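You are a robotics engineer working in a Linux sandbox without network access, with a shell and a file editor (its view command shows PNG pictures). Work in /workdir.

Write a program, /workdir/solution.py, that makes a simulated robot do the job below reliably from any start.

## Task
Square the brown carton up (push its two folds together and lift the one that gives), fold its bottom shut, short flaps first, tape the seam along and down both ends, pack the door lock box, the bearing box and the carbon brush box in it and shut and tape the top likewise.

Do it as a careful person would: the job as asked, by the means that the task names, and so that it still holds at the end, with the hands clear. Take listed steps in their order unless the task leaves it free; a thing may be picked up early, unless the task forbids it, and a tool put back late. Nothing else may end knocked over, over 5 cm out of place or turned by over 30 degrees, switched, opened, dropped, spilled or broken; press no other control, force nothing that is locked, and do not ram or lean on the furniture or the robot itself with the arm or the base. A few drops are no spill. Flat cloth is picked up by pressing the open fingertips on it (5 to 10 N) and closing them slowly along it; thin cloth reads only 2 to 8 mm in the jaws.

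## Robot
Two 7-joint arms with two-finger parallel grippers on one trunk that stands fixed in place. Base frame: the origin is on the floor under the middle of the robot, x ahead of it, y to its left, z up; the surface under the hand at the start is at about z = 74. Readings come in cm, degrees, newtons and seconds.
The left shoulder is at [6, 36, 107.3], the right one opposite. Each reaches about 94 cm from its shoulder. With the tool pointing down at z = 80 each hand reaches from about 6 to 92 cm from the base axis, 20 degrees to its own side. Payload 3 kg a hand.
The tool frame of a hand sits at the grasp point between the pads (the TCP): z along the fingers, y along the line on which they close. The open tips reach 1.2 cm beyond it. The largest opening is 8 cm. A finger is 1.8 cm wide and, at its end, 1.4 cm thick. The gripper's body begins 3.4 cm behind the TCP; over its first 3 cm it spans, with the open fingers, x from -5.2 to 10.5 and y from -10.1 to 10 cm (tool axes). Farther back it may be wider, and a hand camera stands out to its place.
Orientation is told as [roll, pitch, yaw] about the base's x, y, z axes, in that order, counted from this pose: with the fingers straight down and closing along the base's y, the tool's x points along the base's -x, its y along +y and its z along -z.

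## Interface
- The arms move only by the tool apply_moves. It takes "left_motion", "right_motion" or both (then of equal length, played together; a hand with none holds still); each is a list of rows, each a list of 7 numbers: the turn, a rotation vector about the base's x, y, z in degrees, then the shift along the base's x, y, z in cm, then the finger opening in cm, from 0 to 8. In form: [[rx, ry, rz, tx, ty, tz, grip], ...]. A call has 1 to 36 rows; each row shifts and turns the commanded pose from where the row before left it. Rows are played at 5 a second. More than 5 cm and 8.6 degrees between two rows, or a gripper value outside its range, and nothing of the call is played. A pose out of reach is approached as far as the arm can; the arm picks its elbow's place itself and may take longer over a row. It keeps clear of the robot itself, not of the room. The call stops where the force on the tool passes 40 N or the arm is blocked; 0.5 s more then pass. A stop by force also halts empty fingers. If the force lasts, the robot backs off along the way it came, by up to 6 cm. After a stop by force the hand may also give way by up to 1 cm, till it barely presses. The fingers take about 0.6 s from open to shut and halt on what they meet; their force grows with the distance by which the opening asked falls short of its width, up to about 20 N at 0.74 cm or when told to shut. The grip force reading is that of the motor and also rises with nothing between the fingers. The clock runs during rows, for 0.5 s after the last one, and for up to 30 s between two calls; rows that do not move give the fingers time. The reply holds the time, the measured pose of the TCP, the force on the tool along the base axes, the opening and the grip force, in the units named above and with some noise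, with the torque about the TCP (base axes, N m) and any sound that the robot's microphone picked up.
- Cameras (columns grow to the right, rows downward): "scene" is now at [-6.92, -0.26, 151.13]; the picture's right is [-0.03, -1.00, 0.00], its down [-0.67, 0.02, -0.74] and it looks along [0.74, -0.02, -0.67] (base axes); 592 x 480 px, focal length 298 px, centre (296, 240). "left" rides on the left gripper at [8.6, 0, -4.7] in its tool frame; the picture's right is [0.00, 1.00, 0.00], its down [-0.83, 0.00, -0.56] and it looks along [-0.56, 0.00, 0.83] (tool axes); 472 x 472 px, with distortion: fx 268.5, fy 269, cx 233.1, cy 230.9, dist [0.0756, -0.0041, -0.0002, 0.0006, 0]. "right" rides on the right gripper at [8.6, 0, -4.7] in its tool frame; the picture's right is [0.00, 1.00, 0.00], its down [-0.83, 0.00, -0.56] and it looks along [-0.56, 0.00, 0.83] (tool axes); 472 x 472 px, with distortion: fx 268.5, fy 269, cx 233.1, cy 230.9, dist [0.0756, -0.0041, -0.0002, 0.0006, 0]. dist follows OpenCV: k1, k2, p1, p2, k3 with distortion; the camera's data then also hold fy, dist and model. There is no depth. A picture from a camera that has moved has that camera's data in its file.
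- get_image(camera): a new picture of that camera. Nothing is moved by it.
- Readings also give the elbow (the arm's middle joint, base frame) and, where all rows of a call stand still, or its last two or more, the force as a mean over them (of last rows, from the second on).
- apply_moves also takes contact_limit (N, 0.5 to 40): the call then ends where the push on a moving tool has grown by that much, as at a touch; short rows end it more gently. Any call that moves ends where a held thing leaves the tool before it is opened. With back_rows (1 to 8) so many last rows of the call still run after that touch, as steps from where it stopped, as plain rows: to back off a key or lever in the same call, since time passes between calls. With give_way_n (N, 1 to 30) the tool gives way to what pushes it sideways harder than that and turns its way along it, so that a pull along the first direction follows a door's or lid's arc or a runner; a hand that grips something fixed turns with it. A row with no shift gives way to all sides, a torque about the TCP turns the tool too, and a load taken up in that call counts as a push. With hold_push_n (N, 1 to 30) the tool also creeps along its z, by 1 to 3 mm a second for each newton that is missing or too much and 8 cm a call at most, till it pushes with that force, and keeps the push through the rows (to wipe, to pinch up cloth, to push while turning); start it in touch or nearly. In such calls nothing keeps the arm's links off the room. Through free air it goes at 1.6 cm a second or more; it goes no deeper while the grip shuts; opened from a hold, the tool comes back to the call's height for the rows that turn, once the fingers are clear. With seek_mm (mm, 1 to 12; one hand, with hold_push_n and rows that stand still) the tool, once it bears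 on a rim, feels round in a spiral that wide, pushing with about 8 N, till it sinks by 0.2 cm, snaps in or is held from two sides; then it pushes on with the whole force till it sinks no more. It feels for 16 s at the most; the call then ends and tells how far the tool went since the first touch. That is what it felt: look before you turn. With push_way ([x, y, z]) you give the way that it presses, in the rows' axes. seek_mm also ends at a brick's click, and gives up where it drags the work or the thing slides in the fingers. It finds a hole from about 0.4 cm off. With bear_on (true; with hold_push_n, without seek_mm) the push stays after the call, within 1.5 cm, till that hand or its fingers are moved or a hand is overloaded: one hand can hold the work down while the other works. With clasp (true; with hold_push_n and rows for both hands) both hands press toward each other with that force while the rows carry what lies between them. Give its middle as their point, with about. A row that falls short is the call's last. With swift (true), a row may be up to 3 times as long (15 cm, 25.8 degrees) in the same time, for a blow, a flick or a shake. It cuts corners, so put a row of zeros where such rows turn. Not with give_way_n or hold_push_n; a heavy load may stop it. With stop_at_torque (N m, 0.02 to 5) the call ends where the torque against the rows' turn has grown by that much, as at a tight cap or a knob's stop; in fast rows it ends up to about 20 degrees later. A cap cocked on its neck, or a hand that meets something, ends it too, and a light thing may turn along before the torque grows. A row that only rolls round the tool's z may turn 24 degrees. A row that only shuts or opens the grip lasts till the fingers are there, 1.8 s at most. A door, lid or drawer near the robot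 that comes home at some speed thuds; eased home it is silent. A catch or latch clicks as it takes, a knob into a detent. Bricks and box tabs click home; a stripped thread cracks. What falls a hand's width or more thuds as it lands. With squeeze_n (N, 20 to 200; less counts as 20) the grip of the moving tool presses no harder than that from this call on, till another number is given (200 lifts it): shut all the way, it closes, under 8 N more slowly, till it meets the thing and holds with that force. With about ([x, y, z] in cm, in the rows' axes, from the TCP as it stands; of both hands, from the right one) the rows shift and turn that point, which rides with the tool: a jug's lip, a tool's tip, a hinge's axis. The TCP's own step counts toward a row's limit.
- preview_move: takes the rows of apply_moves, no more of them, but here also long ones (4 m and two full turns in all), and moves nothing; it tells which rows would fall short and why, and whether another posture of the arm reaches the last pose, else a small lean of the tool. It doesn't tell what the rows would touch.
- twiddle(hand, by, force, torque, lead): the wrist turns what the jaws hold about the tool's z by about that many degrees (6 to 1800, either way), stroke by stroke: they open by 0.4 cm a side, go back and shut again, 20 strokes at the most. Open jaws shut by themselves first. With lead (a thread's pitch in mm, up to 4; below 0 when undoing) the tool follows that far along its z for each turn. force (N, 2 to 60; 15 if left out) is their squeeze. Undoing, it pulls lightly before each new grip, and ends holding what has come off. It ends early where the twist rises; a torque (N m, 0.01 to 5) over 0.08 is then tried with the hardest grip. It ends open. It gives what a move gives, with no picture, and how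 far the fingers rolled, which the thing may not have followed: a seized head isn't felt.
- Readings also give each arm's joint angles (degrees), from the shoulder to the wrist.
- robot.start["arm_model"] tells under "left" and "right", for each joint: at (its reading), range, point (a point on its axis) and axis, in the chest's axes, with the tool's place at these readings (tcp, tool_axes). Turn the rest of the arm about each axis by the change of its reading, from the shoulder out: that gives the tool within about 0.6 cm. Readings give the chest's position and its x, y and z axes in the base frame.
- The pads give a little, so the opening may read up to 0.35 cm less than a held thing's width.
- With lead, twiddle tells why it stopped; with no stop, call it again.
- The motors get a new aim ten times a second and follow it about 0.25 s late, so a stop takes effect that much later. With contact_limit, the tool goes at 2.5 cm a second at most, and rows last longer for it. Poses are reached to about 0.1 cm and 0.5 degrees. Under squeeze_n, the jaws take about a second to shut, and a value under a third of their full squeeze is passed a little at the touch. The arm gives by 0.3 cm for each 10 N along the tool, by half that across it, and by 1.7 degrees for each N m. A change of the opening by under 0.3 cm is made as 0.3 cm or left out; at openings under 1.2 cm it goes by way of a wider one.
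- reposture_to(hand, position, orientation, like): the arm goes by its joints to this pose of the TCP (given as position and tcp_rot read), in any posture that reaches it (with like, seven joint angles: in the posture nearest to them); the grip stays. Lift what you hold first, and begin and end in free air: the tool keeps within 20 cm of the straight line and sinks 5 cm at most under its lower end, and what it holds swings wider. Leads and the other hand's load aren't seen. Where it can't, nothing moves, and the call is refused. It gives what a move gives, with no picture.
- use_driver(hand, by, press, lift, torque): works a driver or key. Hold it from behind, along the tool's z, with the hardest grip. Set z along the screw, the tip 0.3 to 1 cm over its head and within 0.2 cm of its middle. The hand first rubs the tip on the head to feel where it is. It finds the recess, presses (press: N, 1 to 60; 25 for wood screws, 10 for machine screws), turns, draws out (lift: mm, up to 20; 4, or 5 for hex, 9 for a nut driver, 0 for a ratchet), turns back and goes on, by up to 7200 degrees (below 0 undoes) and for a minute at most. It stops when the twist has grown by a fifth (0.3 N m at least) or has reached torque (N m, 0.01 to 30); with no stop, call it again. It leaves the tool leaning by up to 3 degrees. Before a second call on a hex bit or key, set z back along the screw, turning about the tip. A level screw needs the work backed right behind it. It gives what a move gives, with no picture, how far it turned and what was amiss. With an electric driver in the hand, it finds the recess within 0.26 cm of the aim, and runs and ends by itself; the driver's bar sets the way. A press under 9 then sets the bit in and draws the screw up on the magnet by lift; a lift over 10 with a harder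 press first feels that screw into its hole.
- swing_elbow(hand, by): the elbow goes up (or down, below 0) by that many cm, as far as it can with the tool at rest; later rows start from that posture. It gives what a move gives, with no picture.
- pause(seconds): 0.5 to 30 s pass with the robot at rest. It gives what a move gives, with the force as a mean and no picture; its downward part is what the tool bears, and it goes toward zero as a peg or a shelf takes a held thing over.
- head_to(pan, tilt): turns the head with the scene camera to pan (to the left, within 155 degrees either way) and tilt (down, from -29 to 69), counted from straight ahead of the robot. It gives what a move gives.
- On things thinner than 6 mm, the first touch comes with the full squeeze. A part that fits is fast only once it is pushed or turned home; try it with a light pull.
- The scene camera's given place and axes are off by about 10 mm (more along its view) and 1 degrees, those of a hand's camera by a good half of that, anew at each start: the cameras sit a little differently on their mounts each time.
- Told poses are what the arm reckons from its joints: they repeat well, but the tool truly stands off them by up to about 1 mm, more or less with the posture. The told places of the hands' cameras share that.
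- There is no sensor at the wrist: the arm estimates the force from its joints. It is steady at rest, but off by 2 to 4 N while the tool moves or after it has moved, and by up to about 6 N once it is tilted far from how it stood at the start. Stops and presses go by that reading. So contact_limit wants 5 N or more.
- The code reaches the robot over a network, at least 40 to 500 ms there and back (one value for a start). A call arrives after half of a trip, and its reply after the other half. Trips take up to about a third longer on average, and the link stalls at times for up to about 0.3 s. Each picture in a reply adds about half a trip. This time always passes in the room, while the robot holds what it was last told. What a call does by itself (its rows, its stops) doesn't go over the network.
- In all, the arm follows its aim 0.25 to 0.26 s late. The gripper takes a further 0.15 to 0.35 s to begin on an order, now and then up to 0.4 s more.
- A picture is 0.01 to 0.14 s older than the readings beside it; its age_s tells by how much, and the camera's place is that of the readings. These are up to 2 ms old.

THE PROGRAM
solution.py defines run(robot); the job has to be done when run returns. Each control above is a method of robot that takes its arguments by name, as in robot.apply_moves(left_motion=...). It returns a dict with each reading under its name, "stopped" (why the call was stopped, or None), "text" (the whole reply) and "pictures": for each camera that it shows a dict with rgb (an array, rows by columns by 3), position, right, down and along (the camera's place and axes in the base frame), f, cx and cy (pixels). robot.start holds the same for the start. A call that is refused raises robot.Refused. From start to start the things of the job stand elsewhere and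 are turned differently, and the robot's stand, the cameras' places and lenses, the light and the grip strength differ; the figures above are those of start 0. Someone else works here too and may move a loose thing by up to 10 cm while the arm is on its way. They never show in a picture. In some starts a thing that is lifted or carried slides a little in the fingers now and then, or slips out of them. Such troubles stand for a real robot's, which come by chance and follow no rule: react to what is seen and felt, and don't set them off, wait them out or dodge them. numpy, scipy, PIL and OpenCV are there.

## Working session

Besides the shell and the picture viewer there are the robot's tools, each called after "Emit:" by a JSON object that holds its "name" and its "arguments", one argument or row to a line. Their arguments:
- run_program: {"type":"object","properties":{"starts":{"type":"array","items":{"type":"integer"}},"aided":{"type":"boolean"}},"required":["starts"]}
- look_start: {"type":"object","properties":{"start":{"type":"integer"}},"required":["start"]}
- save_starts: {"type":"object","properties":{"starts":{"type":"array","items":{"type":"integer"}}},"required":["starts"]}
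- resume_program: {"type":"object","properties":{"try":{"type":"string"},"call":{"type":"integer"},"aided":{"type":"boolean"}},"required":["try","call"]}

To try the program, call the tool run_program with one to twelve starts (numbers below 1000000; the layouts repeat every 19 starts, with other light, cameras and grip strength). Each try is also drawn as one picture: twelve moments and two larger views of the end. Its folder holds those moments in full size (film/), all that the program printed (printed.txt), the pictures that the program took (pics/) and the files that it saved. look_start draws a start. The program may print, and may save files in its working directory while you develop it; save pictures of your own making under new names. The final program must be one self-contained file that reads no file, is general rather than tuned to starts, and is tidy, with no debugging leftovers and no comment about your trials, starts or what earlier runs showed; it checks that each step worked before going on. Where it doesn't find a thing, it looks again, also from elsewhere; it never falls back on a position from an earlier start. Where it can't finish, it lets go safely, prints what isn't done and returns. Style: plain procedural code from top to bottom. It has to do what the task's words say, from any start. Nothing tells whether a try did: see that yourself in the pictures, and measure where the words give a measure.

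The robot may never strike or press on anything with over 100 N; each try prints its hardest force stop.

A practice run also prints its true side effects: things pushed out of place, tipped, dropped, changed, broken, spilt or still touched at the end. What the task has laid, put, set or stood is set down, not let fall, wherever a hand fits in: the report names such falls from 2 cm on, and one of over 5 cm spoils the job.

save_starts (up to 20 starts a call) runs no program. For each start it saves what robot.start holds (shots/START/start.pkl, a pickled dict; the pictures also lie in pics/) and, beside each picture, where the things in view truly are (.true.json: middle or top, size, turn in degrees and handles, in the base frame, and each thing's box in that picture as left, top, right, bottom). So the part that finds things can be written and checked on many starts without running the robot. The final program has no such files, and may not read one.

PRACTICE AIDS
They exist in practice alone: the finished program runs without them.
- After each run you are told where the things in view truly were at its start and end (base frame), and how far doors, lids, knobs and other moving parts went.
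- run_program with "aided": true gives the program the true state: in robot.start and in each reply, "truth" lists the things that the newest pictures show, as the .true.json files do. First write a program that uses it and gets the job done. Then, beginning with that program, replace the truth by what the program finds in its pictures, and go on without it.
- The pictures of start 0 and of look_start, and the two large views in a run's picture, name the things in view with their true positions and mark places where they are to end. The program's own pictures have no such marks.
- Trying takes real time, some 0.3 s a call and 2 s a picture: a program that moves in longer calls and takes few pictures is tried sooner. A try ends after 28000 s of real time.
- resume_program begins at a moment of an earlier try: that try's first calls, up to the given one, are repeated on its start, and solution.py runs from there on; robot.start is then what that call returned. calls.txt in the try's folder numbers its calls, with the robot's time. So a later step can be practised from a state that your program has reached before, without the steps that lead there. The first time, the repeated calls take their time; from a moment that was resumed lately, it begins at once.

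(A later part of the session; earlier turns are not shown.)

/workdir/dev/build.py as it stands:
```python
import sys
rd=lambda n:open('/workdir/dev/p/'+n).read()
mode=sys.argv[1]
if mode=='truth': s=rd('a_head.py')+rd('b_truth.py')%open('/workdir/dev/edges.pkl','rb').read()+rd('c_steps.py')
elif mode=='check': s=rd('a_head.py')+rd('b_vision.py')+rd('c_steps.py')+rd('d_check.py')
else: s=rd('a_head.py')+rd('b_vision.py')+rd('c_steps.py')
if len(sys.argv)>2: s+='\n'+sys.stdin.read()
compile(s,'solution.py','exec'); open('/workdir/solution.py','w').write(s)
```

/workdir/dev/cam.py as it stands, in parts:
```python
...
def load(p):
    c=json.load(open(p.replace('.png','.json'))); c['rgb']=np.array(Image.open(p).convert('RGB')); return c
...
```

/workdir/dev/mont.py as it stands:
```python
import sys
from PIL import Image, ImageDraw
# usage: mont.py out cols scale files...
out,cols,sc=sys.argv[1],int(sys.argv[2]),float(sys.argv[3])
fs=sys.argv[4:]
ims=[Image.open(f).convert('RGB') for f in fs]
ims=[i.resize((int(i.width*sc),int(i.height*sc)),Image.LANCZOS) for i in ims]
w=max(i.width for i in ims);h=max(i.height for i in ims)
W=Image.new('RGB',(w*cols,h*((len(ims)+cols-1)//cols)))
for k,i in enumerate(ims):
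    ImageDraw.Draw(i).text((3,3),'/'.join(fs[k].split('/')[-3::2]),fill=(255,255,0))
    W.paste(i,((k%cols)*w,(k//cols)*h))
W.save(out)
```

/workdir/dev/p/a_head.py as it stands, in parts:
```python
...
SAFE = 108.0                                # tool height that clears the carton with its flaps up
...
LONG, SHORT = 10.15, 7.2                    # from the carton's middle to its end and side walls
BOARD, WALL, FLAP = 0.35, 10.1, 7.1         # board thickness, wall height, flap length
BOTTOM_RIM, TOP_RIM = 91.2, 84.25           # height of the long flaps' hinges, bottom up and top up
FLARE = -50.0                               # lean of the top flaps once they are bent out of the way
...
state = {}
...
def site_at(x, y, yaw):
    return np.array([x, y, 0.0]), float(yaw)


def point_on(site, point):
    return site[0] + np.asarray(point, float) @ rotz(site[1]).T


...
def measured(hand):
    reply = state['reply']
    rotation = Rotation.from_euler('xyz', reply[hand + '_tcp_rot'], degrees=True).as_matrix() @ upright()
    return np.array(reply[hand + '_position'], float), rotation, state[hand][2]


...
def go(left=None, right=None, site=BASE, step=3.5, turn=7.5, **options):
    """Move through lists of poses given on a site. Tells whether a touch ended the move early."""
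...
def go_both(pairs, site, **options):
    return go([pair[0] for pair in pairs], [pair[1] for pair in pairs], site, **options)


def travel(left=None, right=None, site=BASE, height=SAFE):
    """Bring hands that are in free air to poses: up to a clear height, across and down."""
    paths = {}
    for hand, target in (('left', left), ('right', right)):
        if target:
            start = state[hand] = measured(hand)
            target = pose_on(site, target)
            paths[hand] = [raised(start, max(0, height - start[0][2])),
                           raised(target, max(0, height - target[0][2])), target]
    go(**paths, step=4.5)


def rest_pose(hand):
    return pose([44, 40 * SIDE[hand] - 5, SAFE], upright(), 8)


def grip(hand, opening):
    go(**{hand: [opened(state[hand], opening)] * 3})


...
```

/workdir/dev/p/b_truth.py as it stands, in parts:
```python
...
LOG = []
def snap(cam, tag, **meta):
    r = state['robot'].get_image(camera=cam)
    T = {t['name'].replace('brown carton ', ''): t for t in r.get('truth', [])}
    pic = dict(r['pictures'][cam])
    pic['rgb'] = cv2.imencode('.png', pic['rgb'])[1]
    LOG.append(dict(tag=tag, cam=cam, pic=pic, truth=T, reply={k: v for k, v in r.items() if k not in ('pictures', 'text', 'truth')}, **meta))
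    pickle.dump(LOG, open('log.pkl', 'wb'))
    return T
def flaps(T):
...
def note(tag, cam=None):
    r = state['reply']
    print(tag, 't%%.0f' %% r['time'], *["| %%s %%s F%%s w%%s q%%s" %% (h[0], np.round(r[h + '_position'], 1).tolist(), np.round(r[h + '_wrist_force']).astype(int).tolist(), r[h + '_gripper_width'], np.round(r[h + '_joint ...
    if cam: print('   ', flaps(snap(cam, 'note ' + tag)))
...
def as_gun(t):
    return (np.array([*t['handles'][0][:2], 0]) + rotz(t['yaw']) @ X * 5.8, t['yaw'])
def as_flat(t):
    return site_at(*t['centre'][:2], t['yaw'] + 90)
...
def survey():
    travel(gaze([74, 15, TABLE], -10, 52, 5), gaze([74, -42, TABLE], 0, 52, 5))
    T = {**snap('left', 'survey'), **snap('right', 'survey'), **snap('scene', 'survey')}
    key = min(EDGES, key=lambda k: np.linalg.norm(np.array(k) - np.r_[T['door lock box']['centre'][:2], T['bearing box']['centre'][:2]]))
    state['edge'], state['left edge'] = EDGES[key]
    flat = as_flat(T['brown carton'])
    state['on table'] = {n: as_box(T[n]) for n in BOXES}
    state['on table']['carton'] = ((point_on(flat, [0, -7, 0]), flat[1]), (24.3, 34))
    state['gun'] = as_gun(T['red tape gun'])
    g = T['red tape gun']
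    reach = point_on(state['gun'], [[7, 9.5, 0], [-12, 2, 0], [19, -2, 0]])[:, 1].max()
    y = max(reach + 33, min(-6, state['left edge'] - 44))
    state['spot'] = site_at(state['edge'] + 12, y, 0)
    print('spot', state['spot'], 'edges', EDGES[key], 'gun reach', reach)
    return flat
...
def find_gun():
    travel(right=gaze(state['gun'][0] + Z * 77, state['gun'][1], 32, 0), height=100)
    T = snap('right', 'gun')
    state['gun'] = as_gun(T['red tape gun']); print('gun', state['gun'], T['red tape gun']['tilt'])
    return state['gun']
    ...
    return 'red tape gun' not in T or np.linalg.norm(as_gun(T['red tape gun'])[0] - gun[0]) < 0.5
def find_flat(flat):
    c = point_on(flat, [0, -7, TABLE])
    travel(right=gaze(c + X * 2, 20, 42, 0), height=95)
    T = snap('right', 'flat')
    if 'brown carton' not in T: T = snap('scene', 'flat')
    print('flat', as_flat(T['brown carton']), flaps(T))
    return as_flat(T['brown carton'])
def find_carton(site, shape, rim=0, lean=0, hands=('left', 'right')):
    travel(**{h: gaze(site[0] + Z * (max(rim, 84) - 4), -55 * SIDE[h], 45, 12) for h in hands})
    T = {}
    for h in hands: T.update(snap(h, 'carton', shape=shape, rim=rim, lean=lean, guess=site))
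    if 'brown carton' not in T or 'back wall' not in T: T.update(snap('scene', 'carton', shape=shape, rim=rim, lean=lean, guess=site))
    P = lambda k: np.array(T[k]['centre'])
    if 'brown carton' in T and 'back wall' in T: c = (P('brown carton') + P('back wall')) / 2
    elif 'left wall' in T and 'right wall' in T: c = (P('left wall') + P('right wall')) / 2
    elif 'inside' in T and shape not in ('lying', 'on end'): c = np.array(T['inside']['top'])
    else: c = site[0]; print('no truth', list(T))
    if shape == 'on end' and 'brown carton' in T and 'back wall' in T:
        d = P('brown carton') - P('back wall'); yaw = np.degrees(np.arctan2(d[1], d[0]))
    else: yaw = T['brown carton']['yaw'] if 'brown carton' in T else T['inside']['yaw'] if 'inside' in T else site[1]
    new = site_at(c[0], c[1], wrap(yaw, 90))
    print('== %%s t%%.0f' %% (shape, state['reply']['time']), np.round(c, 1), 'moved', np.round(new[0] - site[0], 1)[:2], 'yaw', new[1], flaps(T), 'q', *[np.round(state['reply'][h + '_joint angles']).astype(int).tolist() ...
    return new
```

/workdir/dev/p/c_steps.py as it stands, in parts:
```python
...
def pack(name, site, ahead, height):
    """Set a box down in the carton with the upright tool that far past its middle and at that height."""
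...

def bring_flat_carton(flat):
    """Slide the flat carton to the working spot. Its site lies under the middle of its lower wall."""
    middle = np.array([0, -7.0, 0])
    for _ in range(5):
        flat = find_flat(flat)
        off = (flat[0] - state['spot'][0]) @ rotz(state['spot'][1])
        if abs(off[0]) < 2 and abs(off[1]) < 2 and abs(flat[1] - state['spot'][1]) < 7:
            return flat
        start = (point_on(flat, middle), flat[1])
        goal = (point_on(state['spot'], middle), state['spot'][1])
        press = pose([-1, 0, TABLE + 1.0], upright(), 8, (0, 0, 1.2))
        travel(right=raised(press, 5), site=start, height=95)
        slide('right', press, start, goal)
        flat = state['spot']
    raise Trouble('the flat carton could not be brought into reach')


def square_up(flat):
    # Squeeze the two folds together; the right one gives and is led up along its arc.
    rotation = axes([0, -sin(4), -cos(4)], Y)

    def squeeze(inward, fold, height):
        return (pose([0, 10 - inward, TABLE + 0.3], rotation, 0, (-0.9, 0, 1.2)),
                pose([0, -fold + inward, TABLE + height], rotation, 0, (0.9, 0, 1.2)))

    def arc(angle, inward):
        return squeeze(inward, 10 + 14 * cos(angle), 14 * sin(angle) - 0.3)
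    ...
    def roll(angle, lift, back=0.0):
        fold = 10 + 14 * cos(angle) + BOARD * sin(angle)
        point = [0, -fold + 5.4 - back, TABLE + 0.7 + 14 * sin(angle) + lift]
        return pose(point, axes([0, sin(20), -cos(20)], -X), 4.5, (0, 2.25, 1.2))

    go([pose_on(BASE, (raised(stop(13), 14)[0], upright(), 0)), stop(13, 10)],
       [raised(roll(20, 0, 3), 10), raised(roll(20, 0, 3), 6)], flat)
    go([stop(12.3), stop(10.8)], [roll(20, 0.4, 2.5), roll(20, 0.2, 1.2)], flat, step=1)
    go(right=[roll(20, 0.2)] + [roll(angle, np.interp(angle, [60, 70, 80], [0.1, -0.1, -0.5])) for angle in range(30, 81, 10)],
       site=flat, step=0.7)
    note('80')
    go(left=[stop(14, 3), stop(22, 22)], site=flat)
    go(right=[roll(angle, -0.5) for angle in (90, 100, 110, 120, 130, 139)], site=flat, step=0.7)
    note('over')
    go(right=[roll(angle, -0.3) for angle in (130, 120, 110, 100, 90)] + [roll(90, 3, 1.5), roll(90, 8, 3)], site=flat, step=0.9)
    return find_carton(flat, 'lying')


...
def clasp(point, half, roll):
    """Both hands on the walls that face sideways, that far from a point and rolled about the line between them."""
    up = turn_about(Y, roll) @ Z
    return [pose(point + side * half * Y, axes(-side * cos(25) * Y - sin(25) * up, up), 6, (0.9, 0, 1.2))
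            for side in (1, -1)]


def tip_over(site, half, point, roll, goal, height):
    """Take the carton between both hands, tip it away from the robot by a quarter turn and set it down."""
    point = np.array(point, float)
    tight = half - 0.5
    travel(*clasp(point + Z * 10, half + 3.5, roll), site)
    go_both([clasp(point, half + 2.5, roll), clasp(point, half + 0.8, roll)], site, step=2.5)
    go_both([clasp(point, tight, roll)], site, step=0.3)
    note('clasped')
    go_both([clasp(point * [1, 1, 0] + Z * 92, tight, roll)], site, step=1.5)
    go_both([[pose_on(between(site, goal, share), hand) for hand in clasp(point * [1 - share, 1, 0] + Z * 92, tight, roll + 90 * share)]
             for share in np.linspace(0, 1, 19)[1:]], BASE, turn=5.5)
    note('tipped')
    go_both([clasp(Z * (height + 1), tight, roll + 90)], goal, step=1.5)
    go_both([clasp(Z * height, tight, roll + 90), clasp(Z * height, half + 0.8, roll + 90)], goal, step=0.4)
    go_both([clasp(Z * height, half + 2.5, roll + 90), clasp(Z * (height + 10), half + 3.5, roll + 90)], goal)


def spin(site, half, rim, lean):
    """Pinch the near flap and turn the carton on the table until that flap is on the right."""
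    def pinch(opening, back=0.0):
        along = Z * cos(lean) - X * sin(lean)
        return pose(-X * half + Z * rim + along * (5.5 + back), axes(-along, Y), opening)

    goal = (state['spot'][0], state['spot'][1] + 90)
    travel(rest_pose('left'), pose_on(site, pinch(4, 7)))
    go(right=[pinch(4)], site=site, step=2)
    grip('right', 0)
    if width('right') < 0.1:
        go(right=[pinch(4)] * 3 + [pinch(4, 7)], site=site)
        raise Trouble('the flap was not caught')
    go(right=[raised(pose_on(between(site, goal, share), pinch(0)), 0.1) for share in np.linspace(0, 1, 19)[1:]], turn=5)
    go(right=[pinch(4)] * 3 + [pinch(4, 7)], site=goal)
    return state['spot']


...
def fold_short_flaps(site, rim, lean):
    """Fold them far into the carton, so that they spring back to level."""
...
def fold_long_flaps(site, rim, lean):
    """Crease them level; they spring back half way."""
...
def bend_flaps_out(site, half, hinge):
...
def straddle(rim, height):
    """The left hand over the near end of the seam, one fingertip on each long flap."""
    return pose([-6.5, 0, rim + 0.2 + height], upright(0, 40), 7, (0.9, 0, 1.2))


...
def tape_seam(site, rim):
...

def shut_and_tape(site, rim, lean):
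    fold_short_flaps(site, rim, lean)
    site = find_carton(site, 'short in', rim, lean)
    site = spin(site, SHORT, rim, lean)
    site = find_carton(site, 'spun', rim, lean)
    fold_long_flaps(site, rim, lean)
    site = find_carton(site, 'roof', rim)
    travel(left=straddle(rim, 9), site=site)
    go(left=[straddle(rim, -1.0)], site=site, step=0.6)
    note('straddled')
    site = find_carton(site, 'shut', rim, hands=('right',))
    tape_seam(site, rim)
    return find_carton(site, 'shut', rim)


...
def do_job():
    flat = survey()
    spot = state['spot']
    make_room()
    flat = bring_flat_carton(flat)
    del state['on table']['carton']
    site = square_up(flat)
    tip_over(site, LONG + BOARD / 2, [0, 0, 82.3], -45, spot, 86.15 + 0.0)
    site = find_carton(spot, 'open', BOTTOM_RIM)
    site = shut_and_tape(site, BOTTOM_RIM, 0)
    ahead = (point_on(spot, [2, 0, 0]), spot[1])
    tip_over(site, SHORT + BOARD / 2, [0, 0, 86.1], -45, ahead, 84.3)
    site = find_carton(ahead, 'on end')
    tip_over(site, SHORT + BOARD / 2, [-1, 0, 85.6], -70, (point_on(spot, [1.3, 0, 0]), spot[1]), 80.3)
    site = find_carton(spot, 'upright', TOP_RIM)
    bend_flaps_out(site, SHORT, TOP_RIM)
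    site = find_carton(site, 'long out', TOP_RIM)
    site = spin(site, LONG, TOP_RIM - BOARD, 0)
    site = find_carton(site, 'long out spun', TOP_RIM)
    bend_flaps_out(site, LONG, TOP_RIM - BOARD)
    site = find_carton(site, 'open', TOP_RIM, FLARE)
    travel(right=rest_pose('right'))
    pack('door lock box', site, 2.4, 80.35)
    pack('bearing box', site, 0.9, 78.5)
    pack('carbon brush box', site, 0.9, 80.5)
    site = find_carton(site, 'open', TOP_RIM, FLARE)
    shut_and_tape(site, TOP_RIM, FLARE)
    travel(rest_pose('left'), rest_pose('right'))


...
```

Emit:
{"name": "run_program", "arguments": {
  "starts": [0],
  "aided": true
}}

```text
start 0: the program crashed; ended at 4 s after 4 calls; force stops 0; side effects: none; picture: runs/031_start0/film.png
truly, at the start (base frame, cm): brown carton middle [72.6, -25.1, 74.2], turned -67.0 degrees; door lock box middle [61.1, -6.4, 76.0], turned 73.0 degrees; brown carton inside top [68.5, -26.8, 81.3], turned -67.0 degrees; bearing box middle [73.2, -2.5, 75.0], turned 52.0 degrees; carbon brush box middle [78.8, 14.0, 75.3], turned 53.0 degrees; brown carton left bottom flap middle [63.9, -25.5, 74.8], turned to 0.0 degrees (shut 90.0, open 0.0); brown carton front bottom flap middle [64.7, -28.4, 74.2], turned to 0.0 degrees (shut 90.0, open 0.0); brown carton back bottom flap middle [70.1, -41.3, 75.1], turned to 0.0 degrees (shut 90.0, open 0.0); brown carton left wall middle [71.5, -22.3, 74.8], turned to 2.0 degrees (shut 90.0, open 0.0); brown carton back wall middle [78.1, -37.9, 75.1], turned to 178.0 degrees (shut 90.0, open 0.0); brown carton left top flap middle [79.1, -19.1, 74.8], turned to 0.0 degrees (shut 90.0, open 0.0); brown carton front top flap middle [80.6, -21.7,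 74.2], turned to 0.0 degrees (shut 90.0, open 0.0); brown carton back top flap middle [86.0, -34.6, 75.1], turned to 0.0 degrees (shut 90.0, open 0.0); red tape gun middle [76.8, -58.2, 76.9], turned -11.0 degrees
truly, at the end (base frame, cm): brown carton middle [72.6, -25.1, 74.2], turned -67.0 degrees; door lock box middle [61.1, -6.4, 76.0], turned 73.0 degrees; brown carton inside top [68.5, -26.8, 81.3], turned -67.0 degrees; bearing box middle [73.2, -2.5, 75.0], turned 52.0 degrees; carbon brush box middle [78.8, 14.0, 75.3], turned 53.0 degrees; brown carton back bottom flap middle [70.1, -41.3, 75.1], turned to 0.0 degrees (shut 90.0, open 0.0); brown carton front bottom flap middle [64.7, -28.4, 74.2], turned to 0.0 degrees (shut 90.0, open 0.0); brown carton left bottom flap middle [63.9, -25.5, 74.8], turned to 0.0 degrees (shut 90.0, open 0.0)
truly, parts that move: brown carton left bottom flap turns from 90 (shut) to 0 (open) degrees: 0 at the start, 0 to 0 on the way, 0 at the end; brown carton front bottom flap turns from 90 (shut) to 0 (open) degrees: 0 at the start, 0 to 0 on the way, 0 at the end; brown carton back bottom flap turns from 90 (shut) to 0 (open) degrees: 0 at the start, 0 to 0 on the way, 0 at the end; brown carton left wall turns from 90 (shut) to 0 (open) degrees: 2 at the start, 2 to 2 on the way, 2 at the end; brown carton back wall turns from 90 (shut) to 0 (open) degrees: 178 at the start, 178 to 178 on the way, 178 at the end; brown carton left top flap turns from 90 (shut) to 0 (open) degrees: 0 at the start, 0 to 0 on the way, 0 at the end; brown carton front top flap turns from 90 (shut) to 0 (open) degrees: 0 at the start, 0 to 0 on the way, 0 at the end; brown carton back top flap turns from 90 (shut) to 0 (open) degrees: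 0 at the start, 0 to 0 on the way, 0 at the end
Traceback (most recent call last):
  File "solution.py", line 754, in run
    do_job()
    ~~~~~~^^
  File "solution.py", line 721, in do_job
    flat = survey()
  File "solution.py", line 240, in survey
    state['gun'] = as_gun(T['red tape gun'])
                          ~^^^^^^^^^^^^^^^^
KeyError: 'red tape gun'
```

```bash
cd /workdir; ls runs/031_start0 runs/031_start0/pics; python3 dev/mont.py /tmp/m.png 3 1 $(ls runs/031_start0/pics/*.png | tail -3)
```

```text
runs/031_start0:
calls.txt
film
film.png
log.pkl
pics
printed.txt
solution.py

runs/031_start0/pics:
000_left.json
000_left.png
000_right.json
000_right.png
000_scene.json
000_scene.png
002_left.json
002_left.png
003_right.json
003_right.png
004_scene.json
004_scene.png
```

View /tmp/m.png

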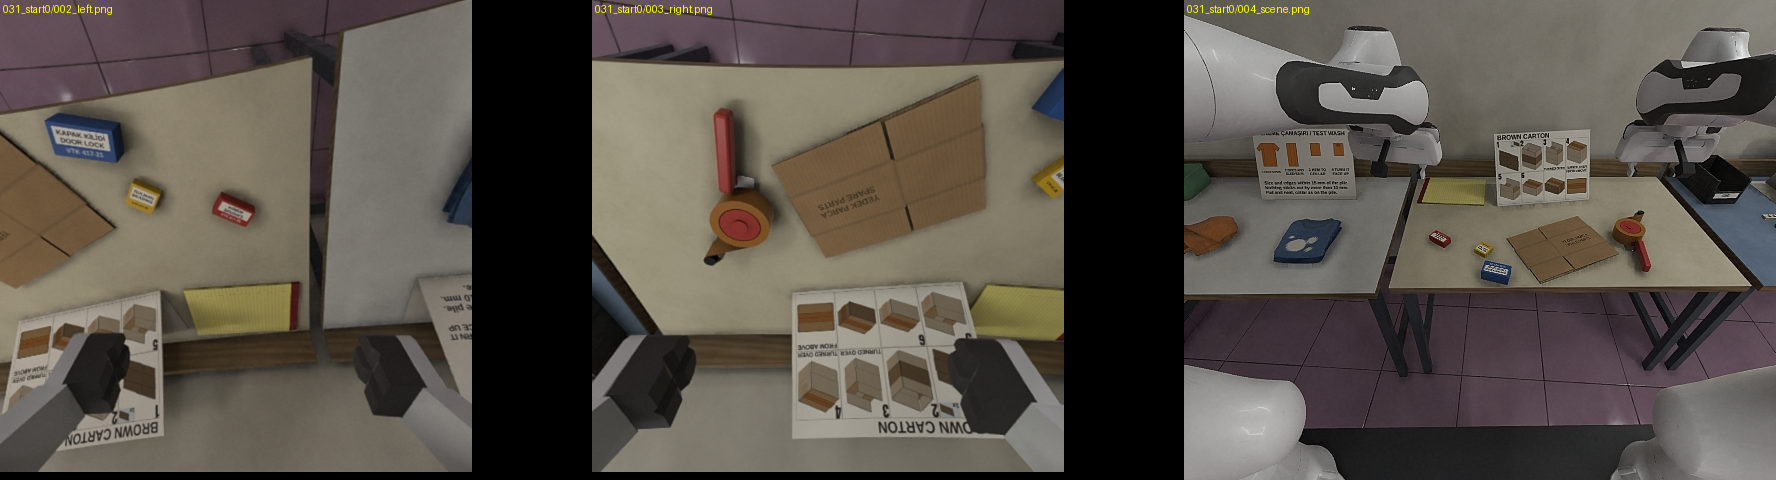

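```bash
cd /workdir; python3 - <<'EOF'
p='dev/p/b_truth.py'; s=open(p).read()
s=s.replace("T = {**snap('left', 'survey'),","T = {**{t['name']: t for t in state['robot'].start.get('truth', [])}, **snap('left', 'survey'),")
s=s.replace("""    state['gun'] = as_gun(T['red tape gun']); print('gun', state['gun'], T['red tape gun']['tilt'])""","""    if 'red tape gun' in T: state['gun'] = as_gun(T['red tape gun']); print('gun', state['gun'], T['red tape gun']['tilt'])""")
s=s.replace("    pickle.dump(LOG, open('log.pkl', 'wb'))\n","    with open('log.pkl', 'ab') as f: pickle.dump(LOG.pop(), f)\n")
open(p,'w').write(s)
EOF
python3 dev/build.py truth
```

```text
(no output)
```

Emit:
{"name": "run_program", "arguments": {
  "starts": [0],
  "aided": true
}}

```text
start 0: the program ran to its end; ended at 159 s after 72 calls; force stops 0; side effects: none; picture: runs/032_start0/film.png
truly, at the start (base frame, cm): brown carton middle [72.6, -25.1, 74.2], turned -67.0 degrees; door lock box middle [61.1, -6.4, 76.0], turned 73.0 degrees; brown carton inside top [68.5, -26.8, 81.3], turned -67.0 degrees; bearing box middle [73.2, -2.5, 75.0], turned 52.0 degrees; carbon brush box middle [78.8, 14.0, 75.3], turned 53.0 degrees; brown carton left bottom flap middle [63.9, -25.5, 74.8], turned to 0.0 degrees (shut 90.0, open 0.0); brown carton front bottom flap middle [64.7, -28.4, 74.2], turned to 0.0 degrees (shut 90.0, open 0.0); brown carton back bottom flap middle [70.1, -41.3, 75.1], turned to 0.0 degrees (shut 90.0, open 0.0); brown carton left wall middle [71.5, -22.3, 74.8], turned to 2.0 degrees (shut 90.0, open 0.0); brown carton back wall middle [78.1, -37.9, 75.1], turned to 178.0 degrees (shut 90.0, open 0.0); brown carton left top flap middle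 [79.1, -19.1, 74.8], turned to 0.0 degrees (shut 90.0, open 0.0); brown carton front top flap middle [80.6, -21.7, 74.2], turned to 0.0 degrees (shut 90.0, open 0.0); brown carton back top flap middle [86.0, -34.6, 75.1], turned to 0.0 degrees (shut 90.0, open 0.0); red tape gun middle [76.8, -58.2, 76.9], turned -11.0 degrees
truly, at the end (base frame, cm): brown carton middle [69.9, -3.8, 74.2], turned -92.0 degrees; door lock box middle [77.5, 19.1, 76.0], turned 90.0 degrees; brown carton inside top [65.4, -3.7, 81.3], turned -92.0 degrees; bearing box middle [68.6, 17.0, 75.0], turned 0.0 degrees; carbon brush box middle [60.5, 17.9, 75.3], turned -90.0 degrees; brown carton left wall middle [70.0, -0.5, 76.6], turned to 16.8 degrees (shut 90.0, open 0.0); brown carton left bottom flap middle [61.8, -0.2, 76.5], turned to 0.9 degrees (shut 90.0, open 0.0); brown carton back wall middle [69.5, -17.2, 78.6], turned to 163.2 degrees (shut 90.0, open 0.0); brown carton left top flap middle [78.2, -0.7, 76.6], turned to 0.0 degrees (shut 90.0, open 0.0); brown carton back bottom flap middle [60.9, -17.0, 78.5], turned to 1.3 degrees (shut 90.0, open 0.0); brown carton back top flap middle [78.2, -17.4, 78.6], turned to 0.0 degrees (shut 90.0, open 0.0); brown carton right bottom flap middle [61.2, -20.3, 76.2], turned to -0.6 degrees (shut 90.0, open 0.0); brown carton front bottom flap middle [61.3, -3.6, 74.2], turned to 0.0 degrees (shut 90.0, open 0.0); brown carton front top flap middle [78.5, -4.0, 74.2], turned to 0.0 degrees (shut 90.0, open 0.0); red tape gun middle [76.8, -58.2, 76.9], turned -11.0 degrees
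truly, parts that move: brown carton left bottom flap turns from 90 (shut) to 0 (open) degrees: 0 at the start, 0 to 1.6 on the way, 0.9 at the end; brown carton front bottom flap turns from 90 (shut) to 0 (open) degrees: 0 at the start, -0.4 to 0.1 on the way, 0 at the end; brown carton back bottom flap turns from 90 (shut) to 0 (open) degrees: 0 at the start, 0 to 1.7 on the way, 1.3 at the end; brown carton left wall turns from 90 (shut) to 0 (open) degrees: 2 at the start, 2 to 83.1 on the way, 16.8 at the end; brown carton back wall turns from 90 (shut) to 0 (open) degrees: 178 at the start, 97 to 178 on the way, 163.2 at the end; brown carton left top flap turns from 90 (shut) to 0 (open) degrees: 0 at the start, 0 to 0 on the way, 0 at the end; brown carton front top flap turns from 90 (shut) to 0 (open) degrees: 0 at the start, 0 to 0 on the way, 0 at the end; brown carton back top flap turns from 90 (shut) to 0 (open) degrees: 0 at the start, 0 to 0 on the way, 0 at the end
spot (array([ 68.5, -15. ,   0. ]), 0.0) edges (56.5, 29.0) gun reach -51.21689689806696
carbon brush box [78.8, 14.0, 75.3] 53.0 0
bearing box [73.2, -2.5, 75.0] 52.0 0
door lock box [61.1, -6.4, 76.0] 73.0 0
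flat (array([ 72.6, -25.1,   0. ]), 23.0) babof=0 batf=0 baw=178 fbof=0 ftf=0 lbof=0 ltf=0 lw=2
flat (array([ 68.9, -15.5,   0. ]), 1.0) babof=0 batf=0 baw=178 fbof=0 ftf=0 lbof=0 ltf=0 lw=2
squeezed t92 | l [69.2, -4.7, 75.5] F[-2, 32, 6] w0.0 q[7, 70, 39, 68, -43, 54, -38] | r [69.3, -40.4, 76.8] F[-1, -29, 0] w0.0 q[11, 43, -14, 106, 9, 32, 82] 
lifted t97 | l [68.8, -4.4, 75.4] F[0, 11, 0] w0.0 q[6, 69, 40, 71, -43, 53, -38] | r [69.3, -35.3, 86.0] F[0, -8, 3] w0.0 q[17, 32, -16, 109, 6, 41, 87] 
released t102 | l [68.7, -1.4, 89.5] F[0, 2, -1] w0.0 q[-4, 54, 47, 81, -38, 60, -40] | r [69.4, -43.3, 89.2] F[0, -1, -3] w0.0 q[11, 29, -18, 108, 6, 44, 79] 
80 t118 | l [68.9, -3.9, 76.0] F[-2, 12, 4] w0.0 q[-8, 70, 45, 88, 21, 21, 79] | r [69.1, -25.6, 88.9] F[1, -5, 8] w4.78 q[-6, 29, 13, 108, 20, 44, -11] 
over t125 | l [68.5, 6.8, 97.5] F[0, 2, 1] w0.0 q[-30, 41, 56, 106, 26, 36, 84] | r [68.8, -12.2, 83.7] F[1, 0, 0] w4.49 q[5, 38, 14, 103, 18, 36, 0] 
== lying t137 [ 68.6 -12.9  77.6] moved [-0.2  2.6] yaw 1.0 babof=0 batf=0 baw=152 fbof=0 ftf=0 lbof=0 ltf=0 lw=28 rbof=-0 rtf=-0 rw=28 q [-29, 28, 76, 98, -27, 64, -4] [-8, -9, 12, 121, 13, 61, -57]
clasped t146 | l [68.6, -1.4, 82.1] F[-1, 4, 1] w6.0 q[-33, 92, 72, 105, 16, -3, 20] | r [69.1, -24.1, 82.0] F[1, 1, -1] w5.98 q[-12, 44, 10, 107, 88, 63, -17] 
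tipped t152 | l [68.2, -3.6, 91.7] F[-1, 2, 0] w6.0 q[-14, 63, 49, 82, 36, 58, 112] | r [68.4, -26.2, 91.8] F[0, 4, -2] w5.98 q[-10, 46, 3, 85, 58, 96, 91] 
not done: a hand fell 15 cm short of its aim
trouble t159 | l [67.6, 0.3, 109.0] F[-1, 2, 0] w8.0 q[19, 28, -4, 92, 80, 79, 119] | r [67.2, -30.1, 109.6] F[1, 3, -2] w7.98 q[-14, 24, 1, 97, 66, 97, 118]
```

```bash
cd /workdir; cat runs/032_start0/printed.txt | cut -c1-260
```

```text
spot (array([ 68.5, -15. ,   0. ]), 0.0) edges (56.5, 29.0) gun reach -51.21689689806696
carbon brush box [78.8, 14.0, 75.3] 53.0 0
bearing box [73.2, -2.5, 75.0] 52.0 0
door lock box [61.1, -6.4, 76.0] 73.0 0
flat (array([ 72.6, -25.1,   0. ]), 23.0) babof=0 batf=0 baw=178 fbof=0 ftf=0 lbof=0 ltf=0 lw=2
flat (array([ 68.9, -15.5,   0. ]), 1.0) babof=0 batf=0 baw=178 fbof=0 ftf=0 lbof=0 ltf=0 lw=2
squeezed t92 | l [69.2, -4.7, 75.5] F[-2, 32, 6] w0.0 q[7, 70, 39, 68, -43, 54, -38] | r [69.3, -40.4, 76.8] F[-1, -29, 0] w0.0 q[11, 43, -14, 106, 9, 32, 82] 
lifted t97 | l [68.8, -4.4, 75.4] F[0, 11, 0] w0.0 q[6, 69, 40, 71, -43, 53, -38] | r [69.3, -35.3, 86.0] F[0, -8, 3] w0.0 q[17, 32, -16, 109, 6, 41, 87] 
released t102 | l [68.7, -1.4, 89.5] F[0, 2, -1] w0.0 q[-4, 54, 47, 81, -38, 60, -40] | r [69.4, -43.3, 89.2] F[0, -1, -3] w0.0 q[11, 29, -18, 108, 6, 44, 79] 
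80 t118 | l [68.9, -3.9, 76.0] F[-2, 12, 4] w0.0 q[-8, 70, 45, 88, 21, 21, 79] | r [69.1, -25.6, 88.9] F[1, -5, 8] w4.78 q[-6, 29, 13, 108, 20, 44, -11] 
over t125 | l [68.5, 6.8, 97.5] F[0, 2, 1] w0.0 q[-30, 41, 56, 106, 26, 36, 84] | r [68.8, -12.2, 83.7] F[1, 0, 0] w4.49 q[5, 38, 14, 103, 18, 36, 0] 
== lying t137 [ 68.6 -12.9  77.6] moved [-0.2  2.6] yaw 1.0 babof=0 batf=0 baw=152 fbof=0 ftf=0 lbof=0 ltf=0 lw=28 rbof=-0 rtf=-0 rw=28 q [-29, 28, 76, 98, -27, 64, -4] [-8, -9, 12, 121, 13, 61, -57]
clasped t146 | l [68.6, -1.4, 82.1] F[-1, 4, 1] w6.0 q[-33, 92, 72, 105, 16, -3, 20] | r [69.1, -24.1, 82.0] F[1, 1, -1] w5.98 q[-12, 44, 10, 107, 88, 63, -17] 
tipped t152 | l [68.2, -3.6, 91.7] F[-1, 2, 0] w6.0 q[-14, 63, 49, 82, 36, 58, 112] | r [68.4, -26.2, 91.8] F[0, 4, -2] w5.98 q[-10, 46, 3, 85, 58, 96, 91] 
not done: a hand fell 15 cm short of its aim
trouble t159 | l [67.6, 0.3, 109.0] F[-1, 2, 0] w8.0 q[19, 28, -4, 92, 80, 79, 119] | r [67.2, -30.1, 109.6] F[1, 3, -2] w7.98 q[-14, 24, 1, 97, 66, 97, 118] 
```

```bash
cd /workdir; cat runs/011_start7/printed.txt | cut -c1-230; grep -n "" runs/032_start0/calls.txt | sed -n 36,62p | tr '\n' ';'
```

```text
 t 51.4 | l [64.11, -2.19, 75.76] F[3.1, 2.7, -0.8] M[-0.28, 0.09, -0.28] w0.0 | r [70.05, -35.09, 79.9] F[-0.3, 1.1, 1.5] M[-0.2, -0.05, 0.13] w4.48
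STOP stopped in row 11 (right hand): the force on the tool changed by as much as was asked; the commanded pose now lies on the row's line, as far along as the tool got
 t 54.6 | l [64.1, -2.08, 75.82] F[2.7, 3.3, 0.2] M[-0.34, 0.01, -0.39] w0.0 | r [69.81, -33.59, 79.98] F[0.4, -0.8, -1.6] M[0.13, 0.04, 0.12] w4.48
-5.398838713512467
30 t 56.4 | l [64.1, -1.91, 75.83] F[2.7, 5.4, -0.6] M[-0.28, -0.05, -0.39] w0.0 | r [69.49, -32.54, 82.19] F[-0.2, -2.8, 0.4] M[-0.12, -0.09, 0.11] w4.51
40 t 58.2 | l [64.11, -1.87, 75.81] F[2.2, 6.2, -0.2] M[-0.28, -0.04, -0.4] w0.0 | r [69.27, -31.13, 84.16] F[0.0, -3.0, 0.4] M[-0.05, -0.06, 0.01] w4.51
50 t 60.0 | l [64.12, -1.86, 75.8] F[2.4, 6.4, -0.2] M[-0.3, -0.04, -0.4] w0.0 | r [68.96, -29.58, 85.88] F[-0.5, -0.7, -0.4] M[-0.32, -0.22, 0.01] w4.51
60 t 61.8 | l [64.16, -1.8, 75.88] F[2.1, 7.2, 1.7] M[-0.34, -0.07, -0.39] w0.0 | r [68.64, -27.61, 87.31] F[-1.4, -4.5, 1.2] M[0.03, -0.17, -0.05] w4.51
70 t 63.6 | l [64.16, -1.67, 75.92] F[1.3, 9.5, 2.8] M[-0.35, -0.06, -0.41] w0.0 | r [68.26, -25.49, 88.29] F[1.1, -3.6, 5.0] M[-0.09, 0.01, 0.05] w4.55
80 t 65.4 | l [64.16, -1.5, 75.92] F[0.2, 12.5, 3.1] M[-0.37, -0.06, -0.43] w0.0 | r [67.97, -23.32, 88.88] F[-0.6, -4.8, 10.2] M[-0.17, -0.12, 0.09] w4.66
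    {'lw': 81.0, 'rw': 81.0, 'baw': 99.0, 'lbof': 0.0, 'ltf': 0.0, 'rbof': -0.0, 'batf': 0.0, 'babof': 0.0, 'fbof': 0.0, 'ftf': 0.0} ('brown car', [66.2, -13.0, 74.2], -80.0, 0) ('red tape ', [81.4, -55.6, 76.9], 23.0, 0)
 t 69.5 | l [63.54, 1.03, 95.41] F[3.3, -0.9, 1.3] M[0.0, 0.13, -0.41] w0.0 | r [67.96, -23.18, 88.88] F[0.6, -2.8, 9.2] M[-0.03, 0.0, 0.15] w4.66
    {'rw': 81.4, 'baw': 98.6, 'rbof': -0.0, 'batf': 0.0, 'babof': 0.0, 'lw': 81.4, 'lbof': 0.0, 'ltf': 0.0, 'ftf': 0.1, 'fbof': 0.0} ('brown car', [66.1, -12.9, 74.2], -80.0, 0) ('red tape ', [81.4, -55.6, 76.9], 23.0, 0)
90 t 72.0 | l [63.48, 1.0, 95.49] F[3.4, -1.1, 1.7] M[0.12, 0.14, -0.43] w0.0 | r [67.56, -20.72, 89.03] F[-1.0, -1.0, 9.4] M[-0.04, -0.06, 0.19] w4.62
100 t 73.7 | l [63.49, 1.0, 95.48] F[3.3, -1.3, 1.8] M[0.14, 0.13, -0.41] w0.0 | r [67.03, -18.16, 88.59] F[0.2, -1.1, 4.9] M[0.02, -0.01, 0.23] w4.51
110 t 75.5 | l [63.5, 1.0, 95.48] F[3.0, -1.1, 1.6] M[0.03, 0.06, -0.42] w0.0 | r [66.58, -15.95, 87.77] F[-0.8, -1.3, 1.1] M[0.16, -0.02, 0.0] w4.48
120 t 77.3 | l [63.5, 0.99, 95.48] F[3.1, -1.0, 1.7] M[0.03, 0.08, -0.43] w0.0 | r [66.17, -13.75, 86.61] F[-1.0, 0.4, 1.3] M[-0.1, -0.08, 0.07] w4.48
130 t 79.1 | l [63.5, 1.0, 95.48] F[3.0, -1.1, 1.7] M[0.05, 0.08, -0.43] w0.0 | r [65.85, -11.71, 85.26] F[0.1, 0.4, 0.0] M[-0.02, 0.01, 0.12] w4.48
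    {'rw': 134.5, 'baw': 45.5, 'rbof': -0.0, 'batf': 0.0, 'babof': 0.0, 'ftf': 0.1, 'fbof': 0.0, 'lw': 134.5, 'ltf': 0.0, 'lbof': 0.0} ('brown car', [65.8, -11.8, 74.2], -80.0, 0) ('inside', [61.4, -12.5, 81.3], -80.0, None)
 t 85.2 | l [63.51, 1.0, 95.47] F[3.1, -1.0, 1.7] M[0.03, 0.06, -0.44] w0.0 | r [67.84, -22.98, 91.98] F[-1.7, 1.4, -0.3] M[-0.08, -0.19, -0.05] w4.48
    {'baw': 96.9, 'rw': 83.1, 'batf': 0.0, 'babof': 0.0, 'rbof': -0.0, 'lw': 83.1, 'lbof': 0.0, 'ltf': 0.0, 'ftf': 0.1, 'fbof': 0.0} ('brown car', [65.8, -11.8, 74.2], -80.0, 0) ('red tape ', [81.4, -55.6, 76.9], 23.0, 0)
36:36 58.9 s apply_moves;37:37 61.3 s apply_moves;38:38 64.9 s apply_moves;39:39 66.9 s apply_moves;40:40 67.0 s get_image;41:41 69.5 s apply_moves;42:42 70.5 s apply_moves;43:43 72.5 s apply_moves;44:44 76.6 s apply_moves;45:45 77.8 s apply_moves;46:46 80.2 s apply_moves;47:47 80.3 s get_image;48:48 85.0 s apply_moves;49:49 86.7 s apply_moves;50:50 88.1 s apply_moves;51:51 92.0 s apply_moves;52:52 97.2 s apply_moves;53:53 100.2 s apply_moves;54:54 102.0 s apply_moves;55:55 108.0 s apply_moves;56:56 111.0 s apply_moves;57:57 117.5 s apply_moves;58:58 119.8 s apply_moves;59:59 125.2 s apply_moves;60:60 131.0 s apply_moves;61:61 136.7 s apply_moves;62:62 136.8 s get_image;
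```

```bash
cd /workdir; python3 - <<'EOF'
p='dev/p/c_steps.py'; s=open(p).read()
i=s.index('def shut_and_tape(')
s=s[:i]+'''def fold_shut(rim, lean):
    fold_short_flaps(state['carton'], rim, lean)
    spin(find_carton('short in', rim, lean), SHORT, rim, lean)
    fold_long_flaps(find_carton('spun', rim, lean), rim, lean)
    find_carton('roof', rim)


def tape_shut(rim):
    travel(left=straddle(rim, 9), site=state['carton'])
    go(left=[straddle(rim, -1.0)], site=state['carton'], step=0.6)
    note('straddled')
    tape_seam(find_carton('shut', rim, hands=('right',)), rim)
    find_carton('shut', rim)


# ---------------------------------------------------------------- the job

def stand_up():
    tip_over(LONG, [0, 0, 84], -50, 0, 2.6, 86.15)
    find_carton('open', BOTTOM_RIM)


def turn_over():
    tip_over(SHORT, [0, 0, 86.1], -60, 2, 0, 84.3)
    find_carton('on end')
    tip_over(SHORT, [-1, 0, 85.6], -70, 0, 1.3, 80.3)
    find_carton('upright', TOP_RIM)


def open_out():
    bend_flaps_out(state['carton'], SHORT, TOP_RIM)
    spin(find_carton('long out', TOP_RIM), LONG, TOP_RIM - BOARD, 0)
    bend_flaps_out(find_carton('long out spun', TOP_RIM), LONG, TOP_RIM - BOARD)
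    find_carton('open', TOP_RIM, FLARE)


def pack_boxes():
    travel(right=rest_pose('right'))
    pack('door lock box', state['carton'], 2.4, 80.35)
    pack('bearing box', state['carton'], 0.9, 78.5)
    pack('carbon brush box', state['carton'], 0.9, 80.5)
    find_carton('open', TOP_RIM, FLARE)


STEPS = (('look over the table', survey, ()),
         ('make room', make_room, ()),
         ('bring the flat carton near', bring_flat_carton, ()),
         ('square the carton up', square_up, ()),
         ('stand it bottom up', stand_up, ()),
         ('fold the bottom shut', fold_shut, (BOTTOM_RIM, 0)),
         ('tape the bottom', tape_shut, (BOTTOM_RIM,)),
         ('turn the carton over', turn_over, ()),
         ('bend the top flaps out', open_out, ()),
         ('pack the boxes', pack_boxes, ()),
         ('fold the top shut', fold_shut, (TOP_RIM, FLARE)),
         ('tape the top', tape_shut, (TOP_RIM,)))


def run(robot):
    state.update(robot=robot, reply=robot.start, left=(None, None, 8), right=(None, None, 8))
    state.update(left=measured('left'), right=measured('right'))
    for number, (_, step, arguments) in enumerate(STEPS):
        try:
            step(*arguments)
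        except (Trouble, robot.Refused) as trouble:
            print('stopped: %s. Not done: %s.' % (trouble, ', '.join(name for name, _, _ in STEPS[number:])))
            break
    travel(rest_pose('left'), rest_pose('right'))
'''
s=s.replace('''def bring_flat_carton(flat):''','''def bring_flat_carton():''')
s=s.replace('''        flat = find_flat(flat)
''','''        flat = find_flat()
''')
s=s.replace('''            return flat
        start =''','''            del state['on table']['carton']
            return
        start =''')
s=s.replace('''        flat = state['spot']
''','''        state['carton'] = state['spot']
''')
s=s.replace('''def square_up(flat):
''','''def square_up():
    flat = state['carton']
''')
s=s.replace("    return find_carton(flat, 'lying')","    find_carton('lying')")
s=s.replace('''    go(right=[roll(20, 0.2)] + [roll(angle, np.interp(angle, [60, 70, 80], [0.1, -0.1, -0.5])) for angle in range(30, 81, 10)],
       site=flat, step=0.7)''','''    go(right=[roll(20, 0.2)] + [roll(angle, np.interp(angle, [60, 70, 80], [0.1, -0.1, -0.5])) for angle in range(30, 81, 10)]
       + [roll(83, -1.4)], site=flat, step=0.7)''')
s=s.replace('''    go(right=[roll(angle, -0.5) for angle in (90, 100, 110, 120, 130, 139)], site=flat, step=0.7)''','''    note('alone', 'scene')
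    go(right=[roll(90, -1.4), roll(100, -1.3)], site=flat, step=0.7)
    note('100', 'scene')
    go(right=[roll(110, -1.0), roll(120, -0.7), roll(130, -0.5), roll(138, -0.5)], site=flat, step=0.7)''')
s=s.replace("note('over')","note('over', 'scene')")
s=s.replace('''def tip_over(site, half, point, roll, goal, height):
    """Take the carton between both hands, tip it away from the robot by a quarter turn and set it down."""
    point = np.array(point, float)
    tight = half - 0.5
''','''def tip_over(half, point, roll, ahead, beyond, height):
    """Take the carton between both hands at a point and tip it away from the robot by a quarter turn.

    It is set down that far ahead of the working spot, with the hands that far beyond its middle and at that height.
    """
    site, point, half = state['carton'], np.array(point, float), half + BOARD / 2
    state['carton'] = (point_on(state['spot'], X * ahead), state['spot'][1])
    goal = (point_on(state['carton'], X * beyond), state['spot'][1])
    tight = half - 0.5
''')
s=s.replace('''    go_both([clasp(Z * height, half + 2.5, roll + 90), clasp(Z * (height + 10), half + 3.5, roll + 90)], goal)
''','''    go_both([clasp(Z * height, half + 2.5, roll + 90), clasp(Z * (height + 10), half + 3.5, roll + 90),
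             clasp(Z * SAFE - X * 5, half + 7, -45)], goal)
''')
s=s.replace('''    go(right=[pinch(4)] * 3 + [pinch(4, 7)], site=goal)
    return state['spot']
''','''    go(right=[pinch(4)] * 3 + [pinch(4, 7)], site=goal)
    state['carton'] = state['spot']
''')
open(p,'w').write(s)
p='dev/p/b_truth.py'; s=open(p).read()
s=s.replace("""    return flat
def find_box""","""    state['carton'] = flat
def find_box""")
s=s.replace("""def find_flat(flat):
""","""def find_flat():
    flat = state['carton']
""")
s=s.replace("    return as_flat(T['brown carton'])\n","    state['carton'] = as_flat(T['brown carton'])\n    return state['carton']\n")
s=s.replace("""def find_carton(site, shape, rim=0, lean=0, hands=('left', 'right')):
""","""def find_carton(shape, rim=0, lean=0, hands=('left', 'right')):
    site = state['carton']
""")
s=s.replace("    new = site_at(","    new = state['carton'] = site_at(")
open(p,'w').write(s)
p='dev/p/a_head.py'; s=open(p).read()
s=s.replace('''    go(**paths, step=4.5)
''','''    go(**paths, step=4.5)


def elbows_up(*hands):
    """Keep the arms in the posture that leaves their wrists the most room."""
    for hand in hands:
        if abs(state['reply'][hand + '_joint angles'][2]) > 35:
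            state['reply'] = state['robot'].swing_elbow(hand=hand, by=25)
            print('   elbow', hand, state['reply'][hand + '_joint angles'], state['reply'][hand + '_elbow'], state['reply']['time'])
''')
open(p,'w').write(s)
p='dev/p/b_truth.py'; s=open(p).read()
s=s.replace("""    T = {}
    for h in hands""","""    elbows_up(*hands)
    T = {}
    for h in hands""")
open(p,'w').write(s)
EOF
cat > dev/p/z_run.py <<'EOF'

import pickle as _pk, traceback as _tb
RESUME = %r
STOP = %r
class _Count:
    def __init__(self, robot): self._r = robot; self.n = 0; self.start = robot.start; self.Refused = robot.Refused
    def __getattr__(self, k):
        f = getattr(self._r, k)
        def call(*a, **kw):
            self.n += 1
            return f(*a, **kw)
        return call
def run(robot):
    robot = _Count(robot)
    state.update(robot=robot, reply=robot.start, left=(None, None, 8), right=(None, None, 8))
    state.update(left=measured('left'), right=measured('right'))
    first = 0
    if RESUME:
        first, robot.n, saved = _pk.loads(RESUME)
        state.update(saved)
    for number, (name, step, arguments) in enumerate(STEPS):
        if number < first: continue
        with open('stages.pkl', 'ab') as f: _pk.dump((number, robot.n, {k: v for k, v in state.items() if k not in ('robot', 'reply')}), f)
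        if number == STOP: return
        print('#', number, name, 'call', robot.n, 't', state['reply']['time'])
        try:
            step(*arguments)
        except (Trouble, robot.Refused) as trouble:
            print('NOT DONE:', name, '-', trouble, '| line', [f.name + ':' + str(f.lineno) for f in _tb.extract_tb(trouble.__traceback__)][1:])
            note('trouble', 'scene')
            return
    travel(rest_pose('left'), rest_pose('right'))
    print('ALL DONE', state['reply']['time'])
EOF
cat > dev/build.py <<'EOF'
# build.py MODE [stop=N] [from=RUNDIR:STAGE]
import sys,pickle,glob
rd=lambda n:open('/workdir/dev/p/'+n).read()
mode=sys.argv[1]; o=dict(a.split('=') for a in sys.argv[2:])
def loadall(p):
    out=[]
    with open(p,'rb') as f:
        while True:
            try: out.append(pickle.load(f))
            except EOFError: return out
res=None
if 'from' in o:
    d,n=o['from'].split(':'); d=glob.glob('/workdir/runs/'+d+'*')[0]
    st=[s for s in loadall(d+'/stages.pkl') if s[0]==int(n)][-1]
    res=pickle.dumps(st); print('resume',d[9:],'call',st[1])
tail=rd('z_run.py')%(res,int(o.get('stop',99)))
if mode=='truth': s=rd('a_head.py')+rd('b_truth.py')%open('/workdir/dev/edges.pkl','rb').read()+rd('c_steps.py')+tail
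elif mode=='check': s=rd('a_head.py')+rd('b_vision.py')+rd('c_steps.py')+rd('d_check.py')+tail
else: s=rd('a_head.py')+rd('b_vision.py')+rd('c_steps.py')
compile(s,'solution.py','exec'); open('/workdir/solution.py','w').write(s)
EOF
python3 dev/build.py truth
```

```text
(no output)
```

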